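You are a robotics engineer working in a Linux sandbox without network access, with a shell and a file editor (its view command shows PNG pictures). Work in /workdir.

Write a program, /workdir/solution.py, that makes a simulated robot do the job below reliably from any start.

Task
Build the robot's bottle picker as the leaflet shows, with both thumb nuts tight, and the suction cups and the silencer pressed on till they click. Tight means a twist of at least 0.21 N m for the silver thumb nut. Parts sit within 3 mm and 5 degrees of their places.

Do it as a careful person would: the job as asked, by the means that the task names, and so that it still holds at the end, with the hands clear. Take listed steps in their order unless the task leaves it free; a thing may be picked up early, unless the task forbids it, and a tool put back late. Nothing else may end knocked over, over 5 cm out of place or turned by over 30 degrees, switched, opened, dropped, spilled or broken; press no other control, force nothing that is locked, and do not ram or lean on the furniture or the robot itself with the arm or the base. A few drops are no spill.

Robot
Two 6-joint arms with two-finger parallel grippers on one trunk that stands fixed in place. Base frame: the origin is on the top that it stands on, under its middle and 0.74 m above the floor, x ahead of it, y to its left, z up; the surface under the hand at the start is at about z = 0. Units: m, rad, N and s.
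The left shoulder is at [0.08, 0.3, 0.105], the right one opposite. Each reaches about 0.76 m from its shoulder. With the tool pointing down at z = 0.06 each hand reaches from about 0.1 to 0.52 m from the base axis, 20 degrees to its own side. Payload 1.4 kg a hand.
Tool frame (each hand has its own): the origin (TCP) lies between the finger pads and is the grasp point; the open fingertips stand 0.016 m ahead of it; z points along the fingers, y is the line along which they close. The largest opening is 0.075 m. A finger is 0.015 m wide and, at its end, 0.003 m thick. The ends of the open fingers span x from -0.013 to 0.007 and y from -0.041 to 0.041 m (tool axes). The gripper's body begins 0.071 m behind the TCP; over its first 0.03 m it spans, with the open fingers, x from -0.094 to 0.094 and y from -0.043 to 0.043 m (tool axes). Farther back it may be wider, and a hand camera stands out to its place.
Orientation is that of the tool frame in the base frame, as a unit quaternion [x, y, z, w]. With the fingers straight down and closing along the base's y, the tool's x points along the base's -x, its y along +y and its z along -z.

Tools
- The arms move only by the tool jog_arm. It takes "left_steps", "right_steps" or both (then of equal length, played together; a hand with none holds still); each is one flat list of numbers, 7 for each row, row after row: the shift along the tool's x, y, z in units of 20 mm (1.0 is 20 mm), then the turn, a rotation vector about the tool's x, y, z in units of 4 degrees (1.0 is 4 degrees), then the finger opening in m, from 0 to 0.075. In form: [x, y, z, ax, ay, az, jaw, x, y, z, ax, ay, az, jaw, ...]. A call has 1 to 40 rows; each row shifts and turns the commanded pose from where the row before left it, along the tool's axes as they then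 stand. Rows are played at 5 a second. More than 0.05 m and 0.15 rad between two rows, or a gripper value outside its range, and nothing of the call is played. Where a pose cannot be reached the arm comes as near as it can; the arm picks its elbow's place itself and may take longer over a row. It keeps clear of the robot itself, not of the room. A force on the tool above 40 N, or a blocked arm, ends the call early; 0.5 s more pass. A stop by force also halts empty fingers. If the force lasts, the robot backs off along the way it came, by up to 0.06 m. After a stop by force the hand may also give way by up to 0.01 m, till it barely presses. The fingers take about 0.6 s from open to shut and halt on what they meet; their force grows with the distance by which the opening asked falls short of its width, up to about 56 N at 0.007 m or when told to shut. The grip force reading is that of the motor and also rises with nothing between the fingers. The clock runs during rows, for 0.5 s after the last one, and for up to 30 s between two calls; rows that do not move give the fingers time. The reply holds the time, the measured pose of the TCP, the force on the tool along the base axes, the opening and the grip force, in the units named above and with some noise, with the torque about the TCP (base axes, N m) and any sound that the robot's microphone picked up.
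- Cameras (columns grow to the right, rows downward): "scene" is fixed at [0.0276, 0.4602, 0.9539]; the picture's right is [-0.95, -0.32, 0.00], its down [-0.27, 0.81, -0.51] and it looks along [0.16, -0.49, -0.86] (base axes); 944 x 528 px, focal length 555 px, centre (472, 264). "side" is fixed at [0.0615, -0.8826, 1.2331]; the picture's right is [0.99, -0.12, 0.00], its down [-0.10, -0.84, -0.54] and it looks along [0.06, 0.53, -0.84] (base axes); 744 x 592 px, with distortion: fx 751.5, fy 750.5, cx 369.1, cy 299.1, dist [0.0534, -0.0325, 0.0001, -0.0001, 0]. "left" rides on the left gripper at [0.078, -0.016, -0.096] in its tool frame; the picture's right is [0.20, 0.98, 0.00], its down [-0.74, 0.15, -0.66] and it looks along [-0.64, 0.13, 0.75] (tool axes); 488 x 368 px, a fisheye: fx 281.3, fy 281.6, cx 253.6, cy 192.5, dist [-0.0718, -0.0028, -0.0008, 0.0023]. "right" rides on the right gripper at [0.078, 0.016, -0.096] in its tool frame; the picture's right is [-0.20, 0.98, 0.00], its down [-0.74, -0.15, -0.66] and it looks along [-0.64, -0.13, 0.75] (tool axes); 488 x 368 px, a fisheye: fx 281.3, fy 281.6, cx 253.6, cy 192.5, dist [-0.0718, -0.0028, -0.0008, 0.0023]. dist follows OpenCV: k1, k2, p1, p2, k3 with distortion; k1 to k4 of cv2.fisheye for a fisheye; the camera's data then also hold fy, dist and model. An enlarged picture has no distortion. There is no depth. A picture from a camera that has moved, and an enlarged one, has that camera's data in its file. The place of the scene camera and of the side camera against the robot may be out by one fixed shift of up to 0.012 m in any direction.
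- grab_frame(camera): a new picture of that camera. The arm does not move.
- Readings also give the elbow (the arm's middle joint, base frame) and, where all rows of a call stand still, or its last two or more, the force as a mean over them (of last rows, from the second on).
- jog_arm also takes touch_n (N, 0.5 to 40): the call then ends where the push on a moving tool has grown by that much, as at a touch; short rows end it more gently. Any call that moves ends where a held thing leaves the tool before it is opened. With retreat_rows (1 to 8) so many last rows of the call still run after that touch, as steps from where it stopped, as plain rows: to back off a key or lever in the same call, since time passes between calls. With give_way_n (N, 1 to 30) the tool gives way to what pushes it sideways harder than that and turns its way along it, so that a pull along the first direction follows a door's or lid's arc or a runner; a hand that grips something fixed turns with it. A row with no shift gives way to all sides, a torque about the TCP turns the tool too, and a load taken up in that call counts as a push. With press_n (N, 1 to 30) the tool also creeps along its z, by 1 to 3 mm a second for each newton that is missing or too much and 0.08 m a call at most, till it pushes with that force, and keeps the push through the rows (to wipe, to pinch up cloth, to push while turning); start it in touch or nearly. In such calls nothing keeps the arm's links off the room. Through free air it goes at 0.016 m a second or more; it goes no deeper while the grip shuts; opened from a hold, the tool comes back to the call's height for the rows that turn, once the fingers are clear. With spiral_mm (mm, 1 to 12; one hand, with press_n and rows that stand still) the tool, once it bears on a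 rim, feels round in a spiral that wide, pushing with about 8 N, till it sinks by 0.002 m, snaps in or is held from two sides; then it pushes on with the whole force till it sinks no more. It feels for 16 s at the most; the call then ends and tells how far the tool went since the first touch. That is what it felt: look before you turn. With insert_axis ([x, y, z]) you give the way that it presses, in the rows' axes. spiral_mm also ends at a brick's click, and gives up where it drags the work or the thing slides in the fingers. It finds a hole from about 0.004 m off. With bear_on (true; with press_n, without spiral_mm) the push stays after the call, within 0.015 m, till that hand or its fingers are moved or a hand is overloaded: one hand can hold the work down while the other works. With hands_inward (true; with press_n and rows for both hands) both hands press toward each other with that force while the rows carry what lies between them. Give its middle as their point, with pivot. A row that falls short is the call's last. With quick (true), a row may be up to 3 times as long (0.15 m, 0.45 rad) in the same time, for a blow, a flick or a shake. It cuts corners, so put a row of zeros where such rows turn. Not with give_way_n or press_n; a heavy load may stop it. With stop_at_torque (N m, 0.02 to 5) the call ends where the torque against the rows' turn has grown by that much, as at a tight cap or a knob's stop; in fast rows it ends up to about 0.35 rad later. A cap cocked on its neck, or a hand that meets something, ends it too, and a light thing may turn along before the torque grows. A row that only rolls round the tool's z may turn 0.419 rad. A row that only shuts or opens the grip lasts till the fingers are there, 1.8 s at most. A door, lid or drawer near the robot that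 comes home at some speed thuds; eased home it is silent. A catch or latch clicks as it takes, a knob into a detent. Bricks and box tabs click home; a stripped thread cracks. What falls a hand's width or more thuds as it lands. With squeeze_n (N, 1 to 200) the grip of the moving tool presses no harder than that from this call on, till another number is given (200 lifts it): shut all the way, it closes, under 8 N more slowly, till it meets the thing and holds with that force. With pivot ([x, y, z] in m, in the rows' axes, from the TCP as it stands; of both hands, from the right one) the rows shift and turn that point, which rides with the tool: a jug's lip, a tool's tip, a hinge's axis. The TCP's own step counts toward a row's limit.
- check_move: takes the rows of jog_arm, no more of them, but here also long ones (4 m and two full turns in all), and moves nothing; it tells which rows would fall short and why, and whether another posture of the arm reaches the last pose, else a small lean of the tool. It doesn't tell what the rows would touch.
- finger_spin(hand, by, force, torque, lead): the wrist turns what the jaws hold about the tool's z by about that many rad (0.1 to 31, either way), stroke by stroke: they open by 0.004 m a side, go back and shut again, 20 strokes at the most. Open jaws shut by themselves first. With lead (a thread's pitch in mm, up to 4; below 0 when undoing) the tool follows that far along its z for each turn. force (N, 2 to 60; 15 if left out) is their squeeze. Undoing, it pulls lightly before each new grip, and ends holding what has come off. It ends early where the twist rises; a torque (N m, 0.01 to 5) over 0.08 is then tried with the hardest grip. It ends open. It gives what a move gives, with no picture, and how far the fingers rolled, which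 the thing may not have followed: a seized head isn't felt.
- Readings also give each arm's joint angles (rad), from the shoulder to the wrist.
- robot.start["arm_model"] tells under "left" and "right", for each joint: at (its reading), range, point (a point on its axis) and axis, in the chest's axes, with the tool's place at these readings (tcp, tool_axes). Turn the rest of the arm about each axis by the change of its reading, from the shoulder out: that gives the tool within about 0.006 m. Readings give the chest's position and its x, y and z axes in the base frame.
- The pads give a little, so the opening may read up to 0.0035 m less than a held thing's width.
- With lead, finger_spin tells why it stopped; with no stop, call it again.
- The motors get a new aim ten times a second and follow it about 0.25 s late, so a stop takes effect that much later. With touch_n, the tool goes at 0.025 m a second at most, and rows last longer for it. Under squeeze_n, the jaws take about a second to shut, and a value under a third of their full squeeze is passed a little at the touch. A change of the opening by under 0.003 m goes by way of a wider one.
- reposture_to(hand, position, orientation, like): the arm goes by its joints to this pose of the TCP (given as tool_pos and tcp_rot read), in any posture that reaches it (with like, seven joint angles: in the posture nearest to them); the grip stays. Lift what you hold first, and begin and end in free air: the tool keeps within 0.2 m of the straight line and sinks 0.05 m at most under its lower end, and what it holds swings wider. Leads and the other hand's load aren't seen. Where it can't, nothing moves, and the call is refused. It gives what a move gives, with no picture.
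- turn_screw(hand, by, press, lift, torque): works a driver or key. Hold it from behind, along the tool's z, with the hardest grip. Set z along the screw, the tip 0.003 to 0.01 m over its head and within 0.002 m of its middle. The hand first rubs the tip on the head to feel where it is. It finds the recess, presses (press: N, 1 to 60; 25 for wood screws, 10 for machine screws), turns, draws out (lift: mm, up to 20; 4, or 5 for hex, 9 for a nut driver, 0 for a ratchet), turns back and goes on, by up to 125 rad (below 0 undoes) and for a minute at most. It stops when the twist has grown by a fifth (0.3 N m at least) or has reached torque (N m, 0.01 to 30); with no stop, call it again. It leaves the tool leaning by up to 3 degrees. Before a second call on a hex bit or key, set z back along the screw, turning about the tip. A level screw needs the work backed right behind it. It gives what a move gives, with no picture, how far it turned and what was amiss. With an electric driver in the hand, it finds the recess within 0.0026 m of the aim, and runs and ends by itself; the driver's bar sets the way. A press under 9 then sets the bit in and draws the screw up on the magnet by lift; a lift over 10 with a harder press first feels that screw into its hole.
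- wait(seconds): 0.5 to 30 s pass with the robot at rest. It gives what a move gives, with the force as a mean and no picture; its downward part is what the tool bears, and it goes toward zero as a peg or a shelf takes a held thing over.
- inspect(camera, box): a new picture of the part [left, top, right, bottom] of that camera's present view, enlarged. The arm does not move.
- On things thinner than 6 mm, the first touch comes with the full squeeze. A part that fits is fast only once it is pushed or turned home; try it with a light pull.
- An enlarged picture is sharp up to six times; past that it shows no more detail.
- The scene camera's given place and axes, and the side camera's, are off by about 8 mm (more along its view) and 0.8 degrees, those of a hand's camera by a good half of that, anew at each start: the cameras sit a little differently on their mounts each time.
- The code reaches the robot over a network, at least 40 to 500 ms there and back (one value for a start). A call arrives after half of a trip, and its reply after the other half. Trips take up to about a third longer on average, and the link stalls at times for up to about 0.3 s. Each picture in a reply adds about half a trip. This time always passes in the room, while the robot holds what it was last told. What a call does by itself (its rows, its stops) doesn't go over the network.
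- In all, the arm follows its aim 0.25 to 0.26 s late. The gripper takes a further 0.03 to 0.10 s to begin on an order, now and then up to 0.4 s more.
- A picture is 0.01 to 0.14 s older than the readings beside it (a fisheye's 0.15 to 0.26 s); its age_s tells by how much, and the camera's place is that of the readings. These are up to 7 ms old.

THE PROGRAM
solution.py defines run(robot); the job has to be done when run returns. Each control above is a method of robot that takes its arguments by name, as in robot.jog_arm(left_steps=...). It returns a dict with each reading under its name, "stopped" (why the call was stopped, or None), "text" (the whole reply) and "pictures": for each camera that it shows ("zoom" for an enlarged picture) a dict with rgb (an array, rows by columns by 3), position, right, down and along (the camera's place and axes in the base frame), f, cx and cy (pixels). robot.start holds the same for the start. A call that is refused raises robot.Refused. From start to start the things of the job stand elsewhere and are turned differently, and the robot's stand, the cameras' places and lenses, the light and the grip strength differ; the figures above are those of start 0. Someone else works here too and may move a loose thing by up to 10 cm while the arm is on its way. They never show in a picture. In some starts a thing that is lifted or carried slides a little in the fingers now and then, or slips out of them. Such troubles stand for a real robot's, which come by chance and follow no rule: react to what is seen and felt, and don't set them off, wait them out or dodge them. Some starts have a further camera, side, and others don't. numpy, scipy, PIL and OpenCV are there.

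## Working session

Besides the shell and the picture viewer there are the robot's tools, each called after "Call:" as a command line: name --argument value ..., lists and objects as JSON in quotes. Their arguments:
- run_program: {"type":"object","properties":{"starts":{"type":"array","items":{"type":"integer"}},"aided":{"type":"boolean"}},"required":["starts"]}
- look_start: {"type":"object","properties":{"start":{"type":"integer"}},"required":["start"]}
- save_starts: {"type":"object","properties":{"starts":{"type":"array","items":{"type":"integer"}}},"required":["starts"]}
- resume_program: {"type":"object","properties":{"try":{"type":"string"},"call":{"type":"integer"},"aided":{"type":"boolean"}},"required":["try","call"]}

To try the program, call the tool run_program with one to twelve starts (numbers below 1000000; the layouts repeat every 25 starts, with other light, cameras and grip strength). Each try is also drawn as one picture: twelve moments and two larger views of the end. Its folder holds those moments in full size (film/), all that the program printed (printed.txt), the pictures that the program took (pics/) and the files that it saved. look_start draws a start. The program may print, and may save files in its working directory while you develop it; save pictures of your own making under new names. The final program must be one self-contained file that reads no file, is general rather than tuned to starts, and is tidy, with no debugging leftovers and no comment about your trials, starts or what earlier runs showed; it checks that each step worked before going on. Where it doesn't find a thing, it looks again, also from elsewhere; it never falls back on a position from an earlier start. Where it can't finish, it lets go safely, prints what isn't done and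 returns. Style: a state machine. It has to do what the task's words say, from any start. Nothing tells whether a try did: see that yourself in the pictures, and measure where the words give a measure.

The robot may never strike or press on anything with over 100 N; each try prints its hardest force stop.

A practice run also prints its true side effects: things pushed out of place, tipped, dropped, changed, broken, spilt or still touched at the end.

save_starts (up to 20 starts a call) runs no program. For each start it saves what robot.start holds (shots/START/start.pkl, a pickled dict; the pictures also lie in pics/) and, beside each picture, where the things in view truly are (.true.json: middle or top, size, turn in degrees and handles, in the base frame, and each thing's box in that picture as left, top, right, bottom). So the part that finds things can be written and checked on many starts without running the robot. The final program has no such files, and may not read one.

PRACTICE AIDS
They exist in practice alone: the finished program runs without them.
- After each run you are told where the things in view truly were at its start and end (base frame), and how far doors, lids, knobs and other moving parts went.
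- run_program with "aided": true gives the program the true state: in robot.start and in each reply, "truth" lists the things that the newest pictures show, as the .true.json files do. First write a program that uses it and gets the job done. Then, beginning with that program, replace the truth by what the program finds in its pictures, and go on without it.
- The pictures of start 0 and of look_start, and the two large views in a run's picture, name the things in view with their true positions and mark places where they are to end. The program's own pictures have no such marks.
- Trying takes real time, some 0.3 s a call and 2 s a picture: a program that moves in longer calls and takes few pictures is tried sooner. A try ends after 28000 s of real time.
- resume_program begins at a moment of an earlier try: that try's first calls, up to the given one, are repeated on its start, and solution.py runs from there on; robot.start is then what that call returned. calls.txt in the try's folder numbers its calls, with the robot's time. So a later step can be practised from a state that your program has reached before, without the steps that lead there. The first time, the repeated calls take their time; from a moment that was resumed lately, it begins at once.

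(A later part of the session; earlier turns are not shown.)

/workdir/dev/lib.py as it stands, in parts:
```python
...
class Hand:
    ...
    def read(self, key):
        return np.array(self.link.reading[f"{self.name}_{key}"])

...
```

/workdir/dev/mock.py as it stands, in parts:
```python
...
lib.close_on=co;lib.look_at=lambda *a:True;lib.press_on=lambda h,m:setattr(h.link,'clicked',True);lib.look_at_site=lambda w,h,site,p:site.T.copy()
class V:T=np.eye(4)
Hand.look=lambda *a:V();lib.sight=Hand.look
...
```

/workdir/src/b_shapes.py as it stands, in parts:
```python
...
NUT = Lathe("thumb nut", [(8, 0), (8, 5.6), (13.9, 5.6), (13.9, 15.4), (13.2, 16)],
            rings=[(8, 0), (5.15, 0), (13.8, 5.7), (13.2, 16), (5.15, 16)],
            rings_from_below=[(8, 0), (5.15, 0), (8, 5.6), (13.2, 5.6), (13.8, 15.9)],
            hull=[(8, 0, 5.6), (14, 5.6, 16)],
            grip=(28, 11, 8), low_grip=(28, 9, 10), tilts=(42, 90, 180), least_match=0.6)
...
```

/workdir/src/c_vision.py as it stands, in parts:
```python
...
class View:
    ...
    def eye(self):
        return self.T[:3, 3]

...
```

```bash
ps aux | grep python | grep -v grep | cut -c1-200; tail -2 /tmp/a.txt /tmp/b.txt; cat /tmp/bash_jobs.1000/dfcdb7140100/stdout; cat /workdir/dev/mock2.sh
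```

```text
agent     8890  0.0  0.0   3660  2420 ?        S    23:48   0:00 xargs -P2 -I{} sh -c python3 mock.py {} 2>&1 | uniq -c | tail -8 | cut -c5-230
agent     8891  0.0  0.1   5260  4144 ?        S    23:48   0:00 sh -c python3 mock.py 0 2>&1 | uniq -c | tail -8 | cut -c5-230
agent     8901  0.0  0.1   5260  4200 ?        S    23:51   0:00 sh -c python3 mock.py 2 2>&1 | uniq -c | tail -8 | cut -c5-230
start54 333 search none thumb nut 0.51 -> FALSE ('silencer', '0.66', array([43., 83., 24.]), 172)
start58 870 fetch WRONGPOSE thumb nut 0.65 -> none ('thumb nut', '0.55', array([ -2., 174.,  68.]), 40)
#!/bin/bash
cd /workdir/dev; printf '%s\n' "$@" | OMP_NUM_THREADS=1 xargs -P2 -I{} sh -c 'python3 mock.py {} 2>&1 | uniq -c | tail -8 | cut -c5-230'
tail: option used in invalid context -- 2
```

```bash
kill -- -$(cat /tmp/bash_jobs.1000/dfcdb7140100/pid); sleep 1; top -bn1 | head -12 | cut -c1-120; cd /workdir/dev; OMP_NUM_THREADS=1 OPENBLAS_NUM_THREADS=1 timeout -s INT 100 python3 mock.py -v 0 2>&1 | cut -c1-150 | tail -30
```

```text
top - 23:58:23 up 10:32,  0 users,  load average: 2.03, 2.77, 2.71
Tasks: 86 total, 1 running, 79 sleep, 0 d-sleep, 0 stopped, 6 zombie
%Cpu(s):  0.0 us,  0.0 sy,  0.0 ni, 97.6 id,  2.4 wa,  0.0 hi,  0.0 si,  0.0 st 
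MiB Mem :   3984.8 total,   3302.7 free,    359.0 used,    562.5 buff/cache     
MiB Swap:      0.0 total,      0.0 free,      0.0 used.   3625.8 avail Mem 

  PID USER      PR  NI    VIRT    RES    SHR S  %CPU  %MEM     TIME+ COMMAND
    1 root      10 -10   67176  14664  10120 S   0.0   0.4   2:13.53 process_a+
    2 root      20   0       0      0      0 S   0.0   0.0   0:00.01 kthreadd
    3 root      20   0       0      0      0 S   0.0   0.0   0:00.00 pool_work+
    4 root       0 -20       0      0      0 I   0.0   0.0   0:00.00 kworker/R+
    5 root       0 -20       0      0      0 I   0.0   0.0   0:00.00 kworker/R+
                                                                      ~~~~~~~~~~^^^^^^^^^^^^^^^^^^^^^^^^^
  File "/workdir/dev/lib.py", line 1720, in best_grasp
    routes[kind] = route_to(world, hand, part, hold)
                   ~~~~~~~~^^^^^^^^^^^^^^^^^^^^^^^^^
  File "/workdir/dev/lib.py", line 1659, in route_to_table
    if rated and world.supposing(part, place, lambda: best_grasp(world, taker, part, route_to_site)):
                 ~~~~~~~~~~~~~~~^^^^^^^^^^^^^^^^^^^^^^^^^^^^^^^^^^^^^^^^^^^^^^^^^^^^^^^^^^^^^^^^^^^^
  File "/workdir/dev/lib.py", line 1217, in supposing
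    answer = question()
  File "/workdir/dev/lib.py", line 1659, in <lambda>
    if rated and world.supposing(part, place, lambda: best_grasp(world, taker, part, route_to_site)):
                                                      ~~~~~~~~~~^^^^^^^^^^^^^^^^^^^^^^^^^^^^^^^^^^^
  File "/workdir/dev/lib.py", line 1716, in best_grasp
    for grasp in grasps(world, hand, part, cramped):
                 ~~~~~~^^^^^^^^^^^^^^^^^^^^^^^^^^^^
  File "/workdir/dev/lib.py", line 1591, in grasps
    rated = rate(hand, T, grip.opening, solids, 0.025)
  File "/workdir/dev/lib.py", line 1558, in rate
    gap = min(clearance(skin, solids), skin[2 * len(FINGER_POINTS):, 2].min() - 4 * MM,
              ~~~~~~~~~^^^^^^^^^^^^^^
  File "/workdir/dev/lib.py", line 187, in clearance
    gap = min(gap, solids[k].distance(points).min())
                   ~~~~~~~~~~~~~~~~~~^^^^^^^^
  File "/workdir/dev/lib.py", line 130, in distance
    return (points @ self.planes[:, :3].T + self.planes[:, 3]).max(-1)
           ~~~~~~~~~~~~~~~~~~~~~~~~~~~~~~~~~~~~~~~~~~~~~~~~~~~~~~~^^^^
    def _amax(a, axis=None, out=None, keepdims=False,
    
KeyboardInterrupt
```

```bash
cd /workdir/dev; OMP_NUM_THREADS=1 OPENBLAS_NUM_THREADS=1 timeout 60 python3 -u mock.py -v 0 2>&1 | grep -v choose | cut -c1-110 | tail -14
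```

```text
seat: the thumb nut at y = 175 mm slides down its stud: it is upside down
STATE recover left 1063.7999999999981
STATE hand_over left 1065.1999999999982
STATE align right 1096.3999999999985
STATE seat right 1106.1999999999985
seat: the thumb nut at y = -175 mm slides down its stud: it is upside down
STATE recover right 1109.3999999999985
STATE hand_over right 1110.7999999999986
STATE align left 1143.399999999999
STATE seat left 1150.7999999999988
seat: the thumb nut at y = 175 mm slides down its stud: it is upside down
STATE recover left 1153.9999999999989
STATE hand_over left 1155.399999999999
STATE lay_down right 1186.5999999999992
```

```bash
cd /workdir/dev; python3 - <<'E'
s=open('mock.py').read()
s=s.replace("class V:T=np.eye(4)","_li=lib.lower_into\nlib.lower_into=lambda h,s:s.shape is NUT or _li(h,s)\nclass V:T=np.eye(4)")
open('mock.py','w').write(s)
E
export OPENBLAS_NUM_THREADS=1; timeout 560 ./mock2.sh $(seq 0 11) 2000 2001 2002 2003 2>&1 | cut -c1-200; cd ..; python3 dev/build.py dev
```

```text
  1 0 calls 152 t 412 cpu 23 {} ['tem15', 'cer15']
  1 1 calls 150 t 415 cpu 23 {} ['tem15']
  1 2 calls 156 t 417 cpu 23 {'hand_over': 1} ['cup15']
  1 3 calls 159 t 425 cpu 26 {'hand_over': 1} ['tem39', 'cer35', 'cup15', 'cup15']
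  1 4 calls 146 t 382 cpu 18 {} ['tem15', 'cer15']
  1 5 calls 158 t 429 cpu 21 {'set_down': 1} ['tem15', 'tem35', 'cup15', 'cup15', 'cup15']
  1 6 calls 160 t 431 cpu 21 {'set_down': 1} ['tem15', 'cup15']
  1 7 calls 149 t 388 cpu 18 {} ['tem25', 'cup15', 'cup25']
  1 8 calls 146 t 374 cpu 21 {} ['tem25', 'cup25', 'cup35']
  1 9 calls 178 t 459 cpu 30 {'lay_down': 1, 'hand_over': 1, 'set_down': 1} ['cer15', 'cup15', 'cup15']
  1 10 calls 160 t 436 cpu 23 {'hand_over': 1} ['tem15', 'cer35', 'cup35']
  1 11 calls 149 t 403 cpu 21 {} ['tem15', 'cer15', 'cup15']
  1 2000 calls 178 t 489 cpu 25 {'hand_over': 2, 'set_down': 1} ['tem33']
  1 2001 calls 169 t 469 cpu 28 {'hand_over': 1, 'set_down': 1} ['tem15', 'tem33', 'tem33', 'tem33', 'cer15', 'cup15', 'cup37', 'cup37', 'cup15']
  1 2002 calls 228 t 626 cpu 44 {'hand_over': 5, 'set_down': 3} ['cup15', 'cup25', 'cup37', 'cup37']
  1 2003 calls 226 t 627 cpu 49 {'hand_over': 4, 'lay_down': 1, 'set_down': 3} ['tem33', 'tem37', 'cup15']
```

Call:
run_program --starts '[12,13,14,15,16,17,18,19,20,21,22,23]'

```text
start 12: the program ran to its end; ended at 878 s after 440 calls; force stops 0; side effects: none; picture: runs/022_start12/film.png
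truly, at the start (base frame, m): cup stem middle [0.268, 0.678, 0.027], turned -63.0 degrees; cup stem middle [0.113, 0.549, 0.027], turned -80.0 degrees; cup stem middle [0.402, 0.512, 0.027], turned -171.0 degrees; cup stem middle [0.178, 0.691, 0.027], turned 84.0 degrees; cup stem middle [0.451, 0.472, 0.027], turned 5.0 degrees; cup stem middle [0.436, 0.308, 0.027], turned 98.0 degrees; keeper plate middle [0.23, 0.25, 0.016], turned -90.0 degrees; suction cup middle [0.447, 0.169, 0.014], turned 174.0 degrees; suction cup middle [0.115, -0.151, 0.014], turned 127.0 degrees; suction cup middle [0.414, 0.05, 0.014], turned 169.0 degrees; suction cup middle [0.228, -0.155, 0.014], turned -138.0 degrees; suction cup middle [0.489, 0.036, 0.014], turned -161.0 degrees; suction cup middle [0.386, -0.165, 0.014], turned 118.0 degrees; silver thumb nut middle [0.175, 0.277, 0.008], turned 98.0 degrees; silver thumb nut middle [0.247, -0.029, 0.008], turned 99.0 degrees; exhaust silencer middle [0.185, 0.525, 0.026], turned -160.0 degrees
truly, at the end (base frame, m): cup stem middle [0.335, 0.275, 0.059], turned 177.0 degrees; cup stem middle [0.335, 0.325, 0.059], turned -154.0 degrees; cup stem middle [0.335, 0.175, 0.059], turned 159.0 degrees; cup stem middle [0.335, 0.376, 0.059], turned 24.0 degrees; cup stem middle [0.335, 0.225, 0.059], turned 64.0 degrees; cup stem middle [0.335, 0.125, 0.059], turned 8.0 degrees; keeper plate middle [0.334, 0.251, 0.053], turned -90.0 degrees; suction cup middle [0.335, 0.376, 0.091], turned -5.0 degrees; suction cup middle [0.335, 0.225, 0.091], turned 36.0 degrees; suction cup middle [0.335, 0.325, 0.091], turned 95.0 degrees; suction cup middle [0.335, 0.275, 0.091], turned -33.0 degrees; suction cup middle [0.335, 0.125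, 0.091], turned -147.0 degrees; suction cup middle [0.335, 0.175, 0.091], turned 178.0 degrees; silver thumb nut middle [0.335, 0.075, 0.065], turned -77.0 degrees; silver thumb nut middle [0.335, 0.425, 0.065], turned 97.0 degrees; exhaust silencer middle [0.395, 0.25, 0.06], turned 125.0 degrees
The thumb nut at y = 175 mm is tight at 0.38 N m.
fetch: the fingers met something on their way down to the thumb nut
The thumb nut at y = -175 mm is tight at 0.40 N m.
The bottle picker is built.

start 13: the program ran to its end; ended at 1093 s after 478 calls; force stops 0; side effects: none; picture: runs/022_start13/film.png
truly, at the start (base frame, m): cup stem middle [0.09, 0.626, 0.027], turned -64.0 degrees; cup stem middle [0.208, 0.683, 0.01], turned -87.0 degrees; cup stem middle [0.143, 0.515, 0.027], turned 90.0 degrees; cup stem middle [0.457, 0.311, 0.027], turned -54.0 degrees; cup stem middle [0.246, 0.468, 0.027], turned -173.0 degrees; cup stem middle [0.419, 0.662, 0.027], turned -66.0 degrees; keeper plate middle [0.23, 0.25, 0.016], turned -90.0 degrees; suction cup middle [0.296, -0.185, 0.014], turned -40.0 degrees; suction cup middle [0.098, -0.115, 0.014], turned 137.0 degrees; suction cup middle [0.463, -0.186, 0.014], turned -56.0 degrees; suction cup middle [0.381, -0.137, 0.014], turned -67.0 degrees; suction cup middle [0.497, 0.083, 0.014], turned 72.0 degrees; suction cup middle [0.224, 0.012, 0.014], turned -18.0 degrees; silver thumb nut middle [0.416, 0.526, 0.008], turned 42.0 degrees; silver thumb nut middle [0.291, 0.099, 0.008], turned 75.0 degrees; exhaust silencer middle [0.162, 0.42, 0.026], turned -109.0 degrees
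truly, at the end (base frame, m): cup stem middle [0.335, 0.376, 0.059], turned -138.0 degrees; cup stem middle [0.335, 0.125, 0.059], turned -77.0 degrees; cup stem middle [0.335, 0.325, 0.059], turned 29.0 degrees; cup stem middle [0.335, 0.225, 0.059], turned -143.0 degrees; cup stem middle [0.335, 0.275, 0.059], turned 99.0 degrees; cup stem middle [0.335, 0.175, 0.059], turned -112.0 degrees; keeper plate middle [0.335, 0.251, 0.053], turned -90.0 degrees; suction cup middle [0.335, 0.125, 0.091], turned -25.0 degrees; suction cup middle [0.335, 0.326, 0.091], turned 47.0 degrees; suction cup middle [0.335, 0.175, 0.091], turned 19.0 degrees; suction cup middle [0.335, 0.225, 0.091], turned -96.0 degrees; suction cup middle [0.335, 0.275, 0.091], turned 42.0 degrees; suction cup middle [0.335, 0.376, 0.091], turned 115.0 degrees; silver thumb nut middle [0.335, 0.425, 0.065], turned -7.0 degrees; exhaust silencer middle [0.395, 0.25, 0.06], turned -124.0 degrees
The thumb nut at y = 175 mm is tight at 0.41 N m.
The thumb nut at y = -175 mm is tight at 0.38 N m.
The bottle picker is built.

start 14: the program ran to its end; ended at 1048 s after 504 calls; force stops 0; side effects: none; picture: runs/022_start14/film.png
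truly, at the start (base frame, m): cup stem middle [0.437, 0.588, 0.027], turned -67.0 degrees; cup stem middle [0.127, 0.164, 0.027], turned 133.0 degrees; cup stem middle [0.451, 0.345, 0.027], turned 133.0 degrees; cup stem middle [0.501, 0.319, 0.027], turned 62.0 degrees; cup stem middle [0.156, 0.39, 0.027], turned -57.0 degrees; cup stem middle [0.297, 0.343, 0.027], turned -170.0 degrees; keeper plate middle [0.229, 0.147, 0.016], turned -89.0 degrees; suction cup middle [0.513, -0.247, 0.014], turned -100.0 degrees; suction cup middle [0.197, -0.254, 0.014], turned 15.0 degrees; suction cup middle [0.119, 0.078, 0.014], turned -63.0 degrees; suction cup middle [0.441, -0.033, 0.014], turned -156.0 degrees; suction cup middle [0.117, -0.1, 0.014], turned 66.0 degrees; suction cup middle [0.408, -0.108, 0.014], turned -35.0 degrees; silver thumb nut middle [0.403, 0.285, 0.008], turned 54.0 degrees; silver thumb nut middle [0.295, -0.17, 0.008], turned 153.0 degrees; exhaust silencer middle [0.263, 0.413, 0.009], turned -33.0 degrees
truly, at the end (base frame, m): cup stem middle [0.335, 0.275, 0.059], turned 144.0 degrees; cup stem middle [0.335, 0.075, 0.059], turned 88.0 degrees; cup stem middle [0.335, 0.175, 0.059], turned -1.0 degrees; cup stem middle [0.335, 0.125, 0.059], turned -42.0 degrees; cup stem middle [0.335, 0.225, 0.059], turned -57.0 degrees; cup stem middle [0.335, 0.024, 0.059], turned 10.0 degrees; keeper plate middle [0.335, 0.151, 0.053], turned -90.0 degrees; suction cup middle [0.335, 0.125, 0.091], turned -53.0 degrees; suction cup middle [0.335, 0.024, 0.091], turned -119.0 degrees; suction cup middle [0.335, 0.275, 0.091], turned -63.0 degrees; suction cup middle [0.335, 0.175, 0.091], turned 55.0 degrees; suction cup middle [0.335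, 0.225, 0.091], turned 96.0 degrees; suction cup middle [0.335, 0.075, 0.091], turned 9.0 degrees; silver thumb nut middle [0.335, 0.325, 0.065], turned 19.0 degrees; silver thumb nut middle [0.335, -0.025, 0.065], turned 89.0 degrees; exhaust silencer middle [0.395, 0.15, 0.06], turned 143.0 degrees
The thumb nut at y = -175 mm is tight at 0.36 N m.
The thumb nut at y = 175 mm is tight at 0.38 N m.
The bottle picker is built.

start 15: the program ran to its end; ended at 964 s after 442 calls; force stops 0; side effects: none; picture: runs/022_start15/film.png
truly, at the start (base frame, m): cup stem middle [0.14, 0.188, 0.027], turned 157.0 degrees; cup stem middle [0.434, 0.199, 0.027], turned 48.0 degrees; cup stem middle [0.082, -0.071, 0.027], turned 113.0 degrees; cup stem middle [0.281, 0.045, 0.027], turned -146.0 degrees; cup stem middle [0.384, -0.012, 0.027], turned -174.0 degrees; cup stem middle [0.42, 0.057, 0.027], turned 139.0 degrees; keeper plate middle [0.23, -0.15, 0.016], turned -90.0 degrees; suction cup middle [0.523, -0.516, 0.014], turned -136.0 degrees; suction cup middle [0.377, -0.417, 0.014], turned -88.0 degrees; suction cup middle [0.269, -0.395, 0.014], turned 161.0 degrees; suction cup middle [0.403, -0.296, 0.014], turned 132.0 degrees; suction cup middle [0.343, -0.527, 0.014], turned 63.0 degrees; suction cup middle [0.227, -0.48, 0.014], turned 0.0 degrees; silver thumb nut middle [0.485, 0.177, 0.008], turned 75.0 degrees; silver thumb nut middle [0.129, -0.222, 0.008], turned -179.0 degrees; exhaust silencer middle [0.372, 0.068, 0.026], turned -4.0 degrees
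truly, at the end (base frame, m): cup stem middle [0.335, -0.074, 0.059], turned -23.0 degrees; cup stem middle [0.335, -0.024, 0.059], turned 121.0 degrees; cup stem middle [0.335, -0.275, 0.059], turned 69.0 degrees; cup stem middle [0.335, -0.225, 0.059], turned 65.0 degrees; cup stem middle [0.335, -0.175, 0.059], turned -129.0 degrees; cup stem middle [0.335, -0.125, 0.059], turned -100.0 degrees; keeper plate middle [0.334, -0.15, 0.053], turned -90.0 degrees; suction cup middle [0.335, -0.024, 0.091], turned 134.0 degrees; suction cup middle [0.335, -0.175, 0.091], turned 2.0 degrees; suction cup middle [0.335, -0.125, 0.091], turned -19.0 degrees; suction cup middle [0.335, -0.074, 0.091], turned -169.0 degrees; suction cup middle [0.335, -0.275, 0.091], turned 168.0 degrees; suction cup middle [0.335, -0.225, 0.091], turned 119.0 degrees; silver thumb nut middle [0.335, 0.025, 0.065], turned 39.0 degrees; silver thumb nut middle [0.335, -0.325, 0.065], turned -167.0 degrees; exhaust silencer middle [0.395, -0.15, 0.06], turned -4.0 degrees
The thumb nut at y = 175 mm is tight at 0.37 N m.
The thumb nut at y = -175 mm is tight at 0.36 N m.
The bottle picker is built.

start 16: the program ran to its end; ended at 1155 s after 516 calls; force stops 0; side effects: none; picture: runs/022_start16/film.png
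truly, at the start (base frame, m): cup stem middle [0.25, 0.565, 0.027], turned -70.0 degrees; cup stem middle [0.427, 0.193, 0.027], turned 97.0 degrees; cup stem middle [0.471, 0.461, 0.027], turned -80.0 degrees; cup stem middle [0.435, 0.294, 0.027], turned -32.0 degrees; cup stem middle [0.176, 0.565, 0.027], turned 115.0 degrees; cup stem middle [0.271, 0.341, 0.01], turned -148.0 degrees; keeper plate middle [0.23, 0.15, 0.016], turned -90.0 degrees; suction cup middle [0.382, -0.227, 0.014], turned -70.0 degrees; suction cup middle [0.454, -0.125, 0.014], turned -44.0 degrees; suction cup middle [0.219, -0.085, 0.014], turned -20.0 degrees; suction cup middle [0.421, -0.032, 0.014], turned -107.0 degrees; suction cup middle [0.081, -0.091, 0.014], turned 169.0 degrees; suction cup middle [0.248, -0.254, 0.014], turned 54.0 degrees; silver thumb nut middle [0.318, 0.62, 0.008], turned 100.0 degrees; silver thumb nut middle [0.302, -0.166, 0.008], turned -52.0 degrees; exhaust silencer middle [0.37, 0.355, 0.026], turned 25.0 degrees
truly, at the end (base frame, m): cup stem middle [0.335, 0.225, 0.059], turned 155.0 degrees; cup stem middle [0.335, 0.075, 0.059], turned 8.0 degrees; cup stem middle [0.335, 0.175, 0.059], turned 131.0 degrees; cup stem middle [0.335, 0.125, 0.059], turned -62.0 degrees; cup stem middle [0.335, 0.275, 0.059], turned 71.0 degrees; keeper plate middle [0.335, 0.151, 0.053], turned -90.0 degrees; suction cup middle [0.335, 0.075, 0.091], turned -11.0 degrees; suction cup middle [0.335, 0.125, 0.091], turned 16.0 degrees; suction cup middle [0.335, 0.276, 0.091], turned -20.0 degrees; suction cup middle [0.335, 0.175, 0.091], turned 118.0 degrees; suction cup middle [0.335, 0.225, 0.091], turned 78.0 degrees; suction cup middle [0.335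, 0.024, 0.091], turned -22.0 degrees; silver thumb nut middle [0.335, 0.325, 0.065], turned -41.0 degrees; silver thumb nut middle [0.335, -0.025, 0.065], turned -116.0 degrees; exhaust silencer middle [0.395, 0.15, 0.06], turned 0.0 degrees
align: the cup stem slipped out of the left hand
hand_over: the cup stem slipped out of the left hand
hand_over: the cup stem slipped out of the left hand
The thumb nut at y = 175 mm is tight at 0.38 N m.
The thumb nut at y = -175 mm is tight at 0.41 N m.
align: the silencer slipped out of the left hand
The bottle picker is built.

start 17: the program ran to its end; ended at 1323 s after 592 calls; force stops 0; side effects: none; picture: runs/022_start17/film.png
truly, at the start (base frame, m): cup stem middle [0.176, 0.16, 0.027], turned -142.0 degrees; cup stem middle [0.143, 0.29, 0.027], turned 10.0 degrees; cup stem middle [0.409, 0.112, 0.027], turned -106.0 degrees; cup stem middle [0.388, 0.211, 0.027], turned 63.0 degrees; cup stem middle [0.194, 0.275, 0.027], turned 34.0 degrees; cup stem middle [0.241, 0.305, 0.027], turned 111.0 degrees; keeper plate middle [0.23, 0.05, 0.016], turned -90.0 degrees; suction cup middle [0.303, -0.296, 0.014], turned -142.0 degrees; suction cup middle [0.157, -0.14, 0.014], turned 31.0 degrees; suction cup middle [0.198, -0.45, 0.014], turned 94.0 degrees; suction cup middle [0.414, -0.017, 0.014], turned 85.0 degrees; suction cup middle [0.387, -0.238, 0.014], turned 79.0 degrees; suction cup middle [0.4, -0.391, 0.014], turned 171.0 degrees; silver thumb nut middle [0.572, 0.399, 0.008], turned 124.0 degrees; silver thumb nut middle [0.409, -0.133, 0.008], turned -51.0 degrees; exhaust silencer middle [0.494, 0.327, 0.026], turned 29.0 degrees
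truly, at the end (base frame, m): cup stem middle [0.335, 0.025, 0.059], turned -97.0 degrees; cup stem middle [0.335, -0.075, 0.059], turned 49.0 degrees; cup stem middle [0.335, -0.025, 0.059], turned -121.0 degrees; cup stem middle [0.335, 0.075, 0.059], turned 34.0 degrees; cup stem middle [0.335, 0.125, 0.059], turned 78.0 degrees; cup stem middle [0.335, 0.175, 0.059], turned 96.0 degrees; keeper plate middle [0.334, 0.05, 0.053], turned -90.0 degrees; suction cup middle [0.335, 0.025, 0.091], turned 157.0 degrees; suction cup middle [0.335, 0.175, 0.091], turned -74.0 degrees; suction cup middle [0.335, -0.075, 0.091], turned -117.0 degrees; suction cup middle [0.335, 0.125, 0.091], turned 55.0 degrees; suction cup middle [0.335, 0.075, 0.091], turned 139.0 degrees; suction cup middle [0.335, -0.025, 0.091], turned -69.0 degrees; silver thumb nut middle [0.335, 0.225, 0.065], turned -48.0 degrees; silver thumb nut middle [0.335, -0.125, 0.065], turned -129.0 degrees; exhaust silencer middle [0.395, 0.05, 0.06], turned 44.0 degrees
seat: the cup stem at y = -125 mm does not go down
seat: the cup stem at y = -125 mm does not go down
seat: the cup stem at y = -125 mm does not go down
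The thumb nut at y = -175 mm is tight at 0.37 N m.
The thumb nut at y = 175 mm is tight at 0.40 N m.
The bottle picker is built.

start 18: the program ran to its end; ended at 1012 s after 501 calls; force stops 0; side effects: none; picture: runs/022_start18/film.png
truly, at the start (base frame, m): cup stem middle [0.496, 0.589, 0.027], turned -94.0 degrees; cup stem middle [0.111, 0.516, 0.027], turned -22.0 degrees; cup stem middle [0.165, 0.661, 0.027], turned -174.0 degrees; cup stem middle [0.086, 0.564, 0.027], turned -13.0 degrees; cup stem middle [0.251, 0.669, 0.027], turned 108.0 degrees; cup stem middle [0.252, 0.491, 0.027], turned 52.0 degrees; keeper plate middle [0.23, 0.25, 0.016], turned -90.0 degrees; suction cup middle [0.138, 0.194, 0.014], turned 131.0 degrees; suction cup middle [0.387, -0.032, 0.014], turned 101.0 degrees; suction cup middle [0.094, 0.021, 0.014], turned 144.0 degrees; suction cup middle [0.158, -0.068, 0.014], turned -13.0 degrees; suction cup middle [0.127, -0.143, 0.014], turned -91.0 degrees; suction cup middle [0.239, -0.013, 0.014], turned 114.0 degrees; silver thumb nut middle [0.252, 0.717, 0.008], turned -1.0 degrees; silver thumb nut middle [0.542, -0.071, 0.008], turned 67.0 degrees; exhaust silencer middle [0.372, 0.365, 0.026], turned 80.0 degrees
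truly, at the end (base frame, m): cup stem middle [0.335, 0.125, 0.059], turned -139.0 degrees; cup stem middle [0.335, 0.275, 0.059], turned -97.0 degrees; cup stem middle [0.335, 0.376, 0.059], turned 126.0 degrees; cup stem middle [0.335, 0.326, 0.059], turned -102.0 degrees; cup stem middle [0.335, 0.175, 0.059], turned 22.0 degrees; keeper plate middle [0.335, 0.25, 0.053], turned -90.0 degrees; suction cup middle [0.335, 0.376, 0.091], turned -170.0 degrees; suction cup middle [0.335, 0.175, 0.091], turned 176.0 degrees; suction cup middle [0.335, 0.326, 0.091], turned 27.0 degrees; suction cup middle [0.335, 0.225, 0.091], turned 17.0 degrees; suction cup middle [0.335, 0.125, 0.091], turned 179.0 degrees; suction cup middle [0.335, 0.275, 0.091], turned 109.0 degrees; silver thumb nut middle [0.335, 0.425, 0.065], turned 131.0 degrees; silver thumb nut middle [0.335, 0.075, 0.065], turned -174.0 degrees; exhaust silencer middle [0.395, 0.25, 0.06], turned 80.0 degrees
The thumb nut at y = 175 mm is tight at 0.39 N m.
The thumb nut at y = -175 mm is tight at 0.36 N m.
seat: the suction cup at y = 75 mm does not go down
align: the suction cup slipped out of the left hand
The bottle picker is built.

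start 19: the program ran to its end; ended at 979 s after 467 calls; force stops 0; side effects: none; picture: runs/022_start19/film.png
truly, at the start (base frame, m): cup stem middle [0.438, -0.097, 0.027], turned 30.0 degrees; cup stem middle [0.209, 0.257, 0.027], turned -119.0 degrees; cup stem middle [0.084, -0.067, 0.027], turned -56.0 degrees; cup stem middle [0.404, 0.249, 0.027], turned 136.0 degrees; cup stem middle [0.503, 0.08, 0.027], turned 10.0 degrees; cup stem middle [0.373, -0.028, 0.027], turned -123.0 degrees; keeper plate middle [0.233, -0.15, 0.016], turned -89.0 degrees; suction cup middle [0.159, -0.393, 0.014], turned -107.0 degrees; suction cup middle [0.379, -0.566, 0.014], turned -145.0 degrees; suction cup middle [0.302, -0.417, 0.014], turned -84.0 degrees; suction cup middle [0.479, -0.541, 0.014], turned 5.0 degrees; suction cup middle [0.383, -0.322, 0.014], turned 105.0 degrees; suction cup middle [0.424, -0.397, 0.014], turned 132.0 degrees; silver thumb nut middle [0.444, 0.059, 0.008], turned 14.0 degrees; silver thumb nut middle [0.148, -0.312, 0.008], turned 47.0 degrees; exhaust silencer middle [0.357, 0.353, 0.026], turned 137.0 degrees
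truly, at the end (base frame, m): cup stem middle [0.335, -0.175, 0.059], turned -14.0 degrees; cup stem middle [0.335, -0.075, 0.059], turned 152.0 degrees; cup stem middle [0.335, -0.025, 0.059], turned -164.0 degrees; cup stem middle [0.335, -0.276, 0.059], turned -35.0 degrees; cup stem middle [0.335, -0.125, 0.059], turned -93.0 degrees; keeper plate middle [0.335, -0.151, 0.053], turned -90.0 degrees; suction cup middle [0.335, -0.075, 0.091], turned -17.0 degrees; suction cup middle [0.335, -0.276, 0.091], turned 4.0 degrees; suction cup middle [0.335, -0.226, 0.091], turned 21.0 degrees; suction cup middle [0.335, -0.125, 0.091], turned -144.0 degrees; suction cup middle [0.335, -0.025, 0.091], turned -106.0 degrees; suction cup middle [0.335, -0.175, 0.091], turned -153.0 degrees; silver thumb nut middle [0.335, 0.025, 0.065], turned 160.0 degrees; silver thumb nut middle [0.335, -0.325, 0.065], turned 104.0 degrees; exhaust silencer middle [0.395, -0.15, 0.06], turned 90.0 degrees
seat: the cup stem at y = -125 mm does not go down
The thumb nut at y = 175 mm is tight at 0.38 N m.
The thumb nut at y = -175 mm is tight at 0.41 N m.
The bottle picker is built.

start 20: the program ran to its end; ended at 1300 s after 548 calls; force stops 0; side effects: none; picture: runs/022_start20/film.png
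truly, at the start (base frame, m): cup stem middle [0.517, 0.598, 0.027], turned 35.0 degrees; cup stem middle [0.338, 0.71, 0.027], turned 145.0 degrees; cup stem middle [0.239, 0.669, 0.027], turned 145.0 degrees; cup stem middle [0.384, 0.466, 0.027], turned 74.0 degrees; cup stem middle [0.469, 0.457, 0.027], turned 21.0 degrees; cup stem middle [0.147, 0.302, 0.027], turned 16.0 degrees; keeper plate middle [0.23, 0.25, 0.016], turned -90.0 degrees; suction cup middle [0.117, 0.001, 0.014], turned -7.0 degrees; suction cup middle [0.338, 0.001, 0.014], turned 157.0 degrees; suction cup middle [0.126, 0.195, 0.014], turned 128.0 degrees; suction cup middle [0.507, -0.229, 0.014], turned -4.0 degrees; suction cup middle [0.221, -0.061, 0.014], turned 2.0 degrees; suction cup middle [0.285, -0.232, 0.014], turned 104.0 degrees; silver thumb nut middle [0.451, 0.113, 0.008], turned 86.0 degrees; exhaust silencer middle [0.451, 0.376, 0.026], turned 172.0 degrees; leaflet middle [0.604, 0.232, 0.133], turned -91.0 degrees
truly, at the end (base frame, m): cup stem middle [0.335, 0.175, 0.059], turned -22.0 degrees; cup stem middle [0.335, 0.225, 0.059], turned 71.0 degrees; cup stem middle [0.335, 0.375, 0.059], turned 10.0 degrees; cup stem middle [0.335, 0.275, 0.059], turned -1.0 degrees; cup stem middle [0.335, 0.325, 0.059], turned -84.0 degrees; cup stem middle [0.335, 0.124, 0.059], turned 80.0 degrees; keeper plate middle [0.335, 0.251, 0.053], turned -90.0 degrees; suction cup middle [0.335, 0.225, 0.091], turned -22.0 degrees; suction cup middle [0.335, 0.275, 0.091], turned -157.0 degrees; suction cup middle [0.335, 0.325, 0.091], turned 53.0 degrees; suction cup middle [0.335, 0.124, 0.091], turned 26.0 degrees; suction cup middle [0.335, 0.375, 0.091], turned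 137.0 degrees; suction cup middle [0.335, 0.175, 0.091], turned 179.0 degrees; silver thumb nut middle [0.335, 0.425, 0.065], turned -111.0 degrees; silver thumb nut middle [0.335, 0.075, 0.065], turned 66.0 degrees; exhaust silencer middle [0.395, 0.25, 0.06], turned 83.0 degrees
seat: the cup stem at y = -125 mm does not go down
seat: the cup stem at y = -125 mm does not go down
fetch: the cup stem is not where it was
The thumb nut at y = 175 mm is tight at 0.38 N m.
The thumb nut at y = -175 mm is tight at 0.40 N m.
The bottle picker is built.

start 21: the program ran to its end; ended at 940 s after 432 calls; force stops 0; side effects: none; picture: runs/022_start21/film.png
truly, at the start (base frame, m): cup stem middle [0.138, 0.019, 0.027], turned -150.0 degrees; cup stem middle [0.292, -0.139, 0.027], turned 64.0 degrees; cup stem middle [0.509, 0.006, 0.027], turned 39.0 degrees; cup stem middle [0.096, 0.08, 0.027], turned 100.0 degrees; cup stem middle [0.259, 0.068, 0.027], turned 172.0 degrees; cup stem middle [0.448, -0.172, 0.027], turned -51.0 degrees; keeper plate middle [0.23, -0.25, 0.016], turned -90.0 degrees; suction cup middle [0.16, -0.42, 0.014], turned 63.0 degrees; suction cup middle [0.417, -0.401, 0.014], turned -68.0 degrees; suction cup middle [0.449, -0.616, 0.014], turned 134.0 degrees; suction cup middle [0.31, -0.49, 0.014], turned -58.0 degrees; suction cup middle [0.331, -0.568, 0.014], turned -87.0 degrees; suction cup middle [0.101, -0.537, 0.014], turned -66.0 degrees; silver thumb nut middle [0.324, 0.215, 0.008], turned -59.0 degrees; silver thumb nut middle [0.228, -0.515, 0.008], turned -16.0 degrees; exhaust silencer middle [0.432, -0.121, 0.026], turned 93.0 degrees
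truly, at the end (base frame, m): cup stem middle [0.335, -0.376, 0.059], turned 135.0 degrees; cup stem middle [0.335, -0.175, 0.059], turned 63.0 degrees; cup stem middle [0.335, -0.125, 0.059], turned 23.0 degrees; cup stem middle [0.335, -0.275, 0.059], turned 10.0 degrees; cup stem middle [0.335, -0.225, 0.059], turned -174.0 degrees; cup stem middle [0.335, -0.326, 0.059], turned 25.0 degrees; keeper plate middle [0.335, -0.25, 0.053], turned -90.0 degrees; suction cup middle [0.335, -0.275, 0.091], turned 108.0 degrees; suction cup middle [0.335, -0.175, 0.091], turned -38.0 degrees; suction cup middle [0.335, -0.125, 0.091], turned -90.0 degrees; suction cup middle [0.335, -0.225, 0.091], turned 75.0 degrees; suction cup middle [0.335, -0.376, 0.091], turned -117.0 degrees; suction cup middle [0.335, -0.326, 0.091], turned 84.0 degrees; silver thumb nut middle [0.335, -0.075, 0.065], turned 101.0 degrees; silver thumb nut middle [0.335, -0.425, 0.065], turned -50.0 degrees; exhaust silencer middle [0.395, -0.25, 0.06], turned 168.0 degrees
The thumb nut at y = -175 mm is tight at 0.36 N m.
The thumb nut at y = 175 mm is tight at 0.39 N m.
The bottle picker is built.

start 22: the program ran to its end; ended at 1207 s after 475 calls; force stops 0; side effects: none; picture: runs/022_start22/film.png
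truly, at the start (base frame, m): cup stem middle [0.406, 0.371, 0.027], turned -22.0 degrees; cup stem middle [0.43, 0.435, 0.027], turned 42.0 degrees; cup stem middle [0.096, 0.606, 0.027], turned -140.0 degrees; cup stem middle [0.288, 0.449, 0.027], turned -3.0 degrees; cup stem middle [0.38, 0.432, 0.027], turned 53.0 degrees; cup stem middle [0.45, 0.574, 0.027], turned 157.0 degrees; keeper plate middle [0.23, 0.25, 0.016], turned -90.0 degrees; suction cup middle [0.126, 0.028, 0.014], turned 9.0 degrees; suction cup middle [0.264, -0.12, 0.014], turned 36.0 degrees; suction cup middle [0.371, 0.015, 0.014], turned 146.0 degrees; suction cup middle [0.432, -0.15, 0.014], turned -31.0 degrees; suction cup middle [0.405, -0.063, 0.014], turned 147.0 degrees; suction cup middle [0.252, -0.024, 0.014], turned 126.0 degrees; silver thumb nut middle [0.155, 0.466, 0.008], turned -130.0 degrees; silver thumb nut middle [0.094, -0.145, 0.008], turned -34.0 degrees; exhaust silencer middle [0.108, 0.544, 0.026], turned -92.0 degrees
truly, at the end (base frame, m): cup stem middle [0.335, 0.275, 0.059], turned -37.0 degrees; cup stem middle [0.335, 0.326, 0.059], turned 41.0 degrees; cup stem middle [0.335, 0.376, 0.059], turned 144.0 degrees; cup stem middle [0.335, 0.125, 0.059], turned 177.0 degrees; cup stem middle [0.335, 0.175, 0.059], turned -66.0 degrees; cup stem middle [0.335, 0.225, 0.059], turned -126.0 degrees; keeper plate middle [0.335, 0.251, 0.053], turned -90.0 degrees; suction cup middle [0.335, 0.376, 0.091], turned 158.0 degrees; suction cup middle [0.335, 0.225, 0.091], turned -83.0 degrees; suction cup middle [0.335, 0.275, 0.091], turned 177.0 degrees; suction cup middle [0.335, 0.175, 0.091], turned 45.0 degrees; suction cup middle [0.335, 0.125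, 0.091], turned 177.0 degrees; suction cup middle [0.335, 0.326, 0.091], turned 112.0 degrees; silver thumb nut middle [0.335, 0.425, 0.065], turned 136.0 degrees; silver thumb nut middle [0.335, 0.075, 0.065], turned 171.0 degrees; exhaust silencer middle [0.395, 0.25, 0.06], turned -168.0 degrees
align: the cup stem slipped out of the left hand
align: the cup stem slipped out of the left hand
The thumb nut at y = 175 mm is tight at 0.39 N m.
The thumb nut at y = -175 mm is tight at 0.38 N m.
The bottle picker is built.

start 23: the program ran to its end; ended at 992 s after 465 calls; force stops 0; side effects: none; picture: runs/022_start23/film.png
truly, at the start (base frame, m): cup stem middle [0.163, 0.545, 0.009], turned 80.0 degrees; cup stem middle [0.435, 0.573, 0.027], turned 70.0 degrees; cup stem middle [0.443, 0.356, 0.027], turned 22.0 degrees; cup stem middle [0.332, 0.36, 0.026], turned 168.0 degrees; cup stem middle [0.12, 0.178, 0.027], turned -107.0 degrees; cup stem middle [0.511, 0.53, 0.027], turned 71.0 degrees; keeper plate middle [0.23, 0.15, 0.016], turned -90.0 degrees; suction cup middle [0.336, -0.187, 0.014], turned 99.0 degrees; suction cup middle [0.445, 0.12, 0.014], turned -42.0 degrees; suction cup middle [0.417, -0.059, 0.014], turned -13.0 degrees; suction cup middle [0.097, -0.037, 0.014], turned 108.0 degrees; suction cup middle [0.167, -0.197, 0.014], turned -98.0 degrees; suction cup middle [0.299, -0.116, 0.014], turned 168.0 degrees; silver thumb nut middle [0.147, 0.599, 0.008], turned 142.0 degrees; silver thumb nut middle [0.436, 0.025, 0.008], turned -92.0 degrees; exhaust silencer middle [0.148, 0.433, 0.026], turned 100.0 degrees
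truly, at the end (base frame, m): cup stem middle [0.335, 0.024, 0.059], turned 40.0 degrees; cup stem middle [0.335, 0.276, 0.059], turned -64.0 degrees; cup stem middle [0.335, 0.225, 0.059], turned -67.0 degrees; cup stem middle [0.335, 0.075, 0.059], turned 77.0 degrees; cup stem middle [0.335, 0.175, 0.059], turned -121.0 degrees; cup stem middle [0.335, 0.125, 0.059], turned 161.0 degrees; keeper plate middle [0.335, 0.151, 0.053], turned -90.0 degrees; suction cup middle [0.335, 0.075, 0.091], turned -156.0 degrees; suction cup middle [0.335, 0.225, 0.091], turned -57.0 degrees; suction cup middle [0.335, 0.125, 0.091], turned 2.0 degrees; suction cup middle [0.335, 0.175, 0.091], turned 109.0 degrees; suction cup middle [0.335, 0.024, 0.091], turned -142.0 degrees; suction cup middle [0.335, 0.276, 0.091], turned -103.0 degrees; silver thumb nut middle [0.335, 0.325, 0.065], turned -12.0 degrees; silver thumb nut middle [0.335, -0.025, 0.065], turned -47.0 degrees; exhaust silencer middle [0.395, 0.15, 0.06], turned 85.0 degrees
fetch: the left hand did not get the cup stem
fetch: the fingers met something on their way down to the cup stem
The thumb nut at y = 175 mm is tight at 0.39 N m.
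The thumb nut at y = -175 mm is tight at 0.37 N m.
The bottle picker is built.
```

```bash
cd /workdir; wc -l src/*.py; ls runs | tail -30
```

```text
   188 src/a_base.py
   225 src/b_shapes.py
   359 src/c_vision.py
   358 src/d_hand.py
   396 src/e_world.py
   196 src/f_plan.py
   436 src/g_job.py
  2158 total
016_start36
016_start6
016_start8
016_start9
017_start36
018_start36
019_start36
020_start50
020_start51
020_start53
020_start54
020_start55
020_start56
020_start57
020_start58
020_start60
020_start61
021_start76
022_start12
022_start13
022_start14
022_start15
022_start16
022_start17
022_start18
022_start19
022_start20
022_start21
022_start22
022_start23
```

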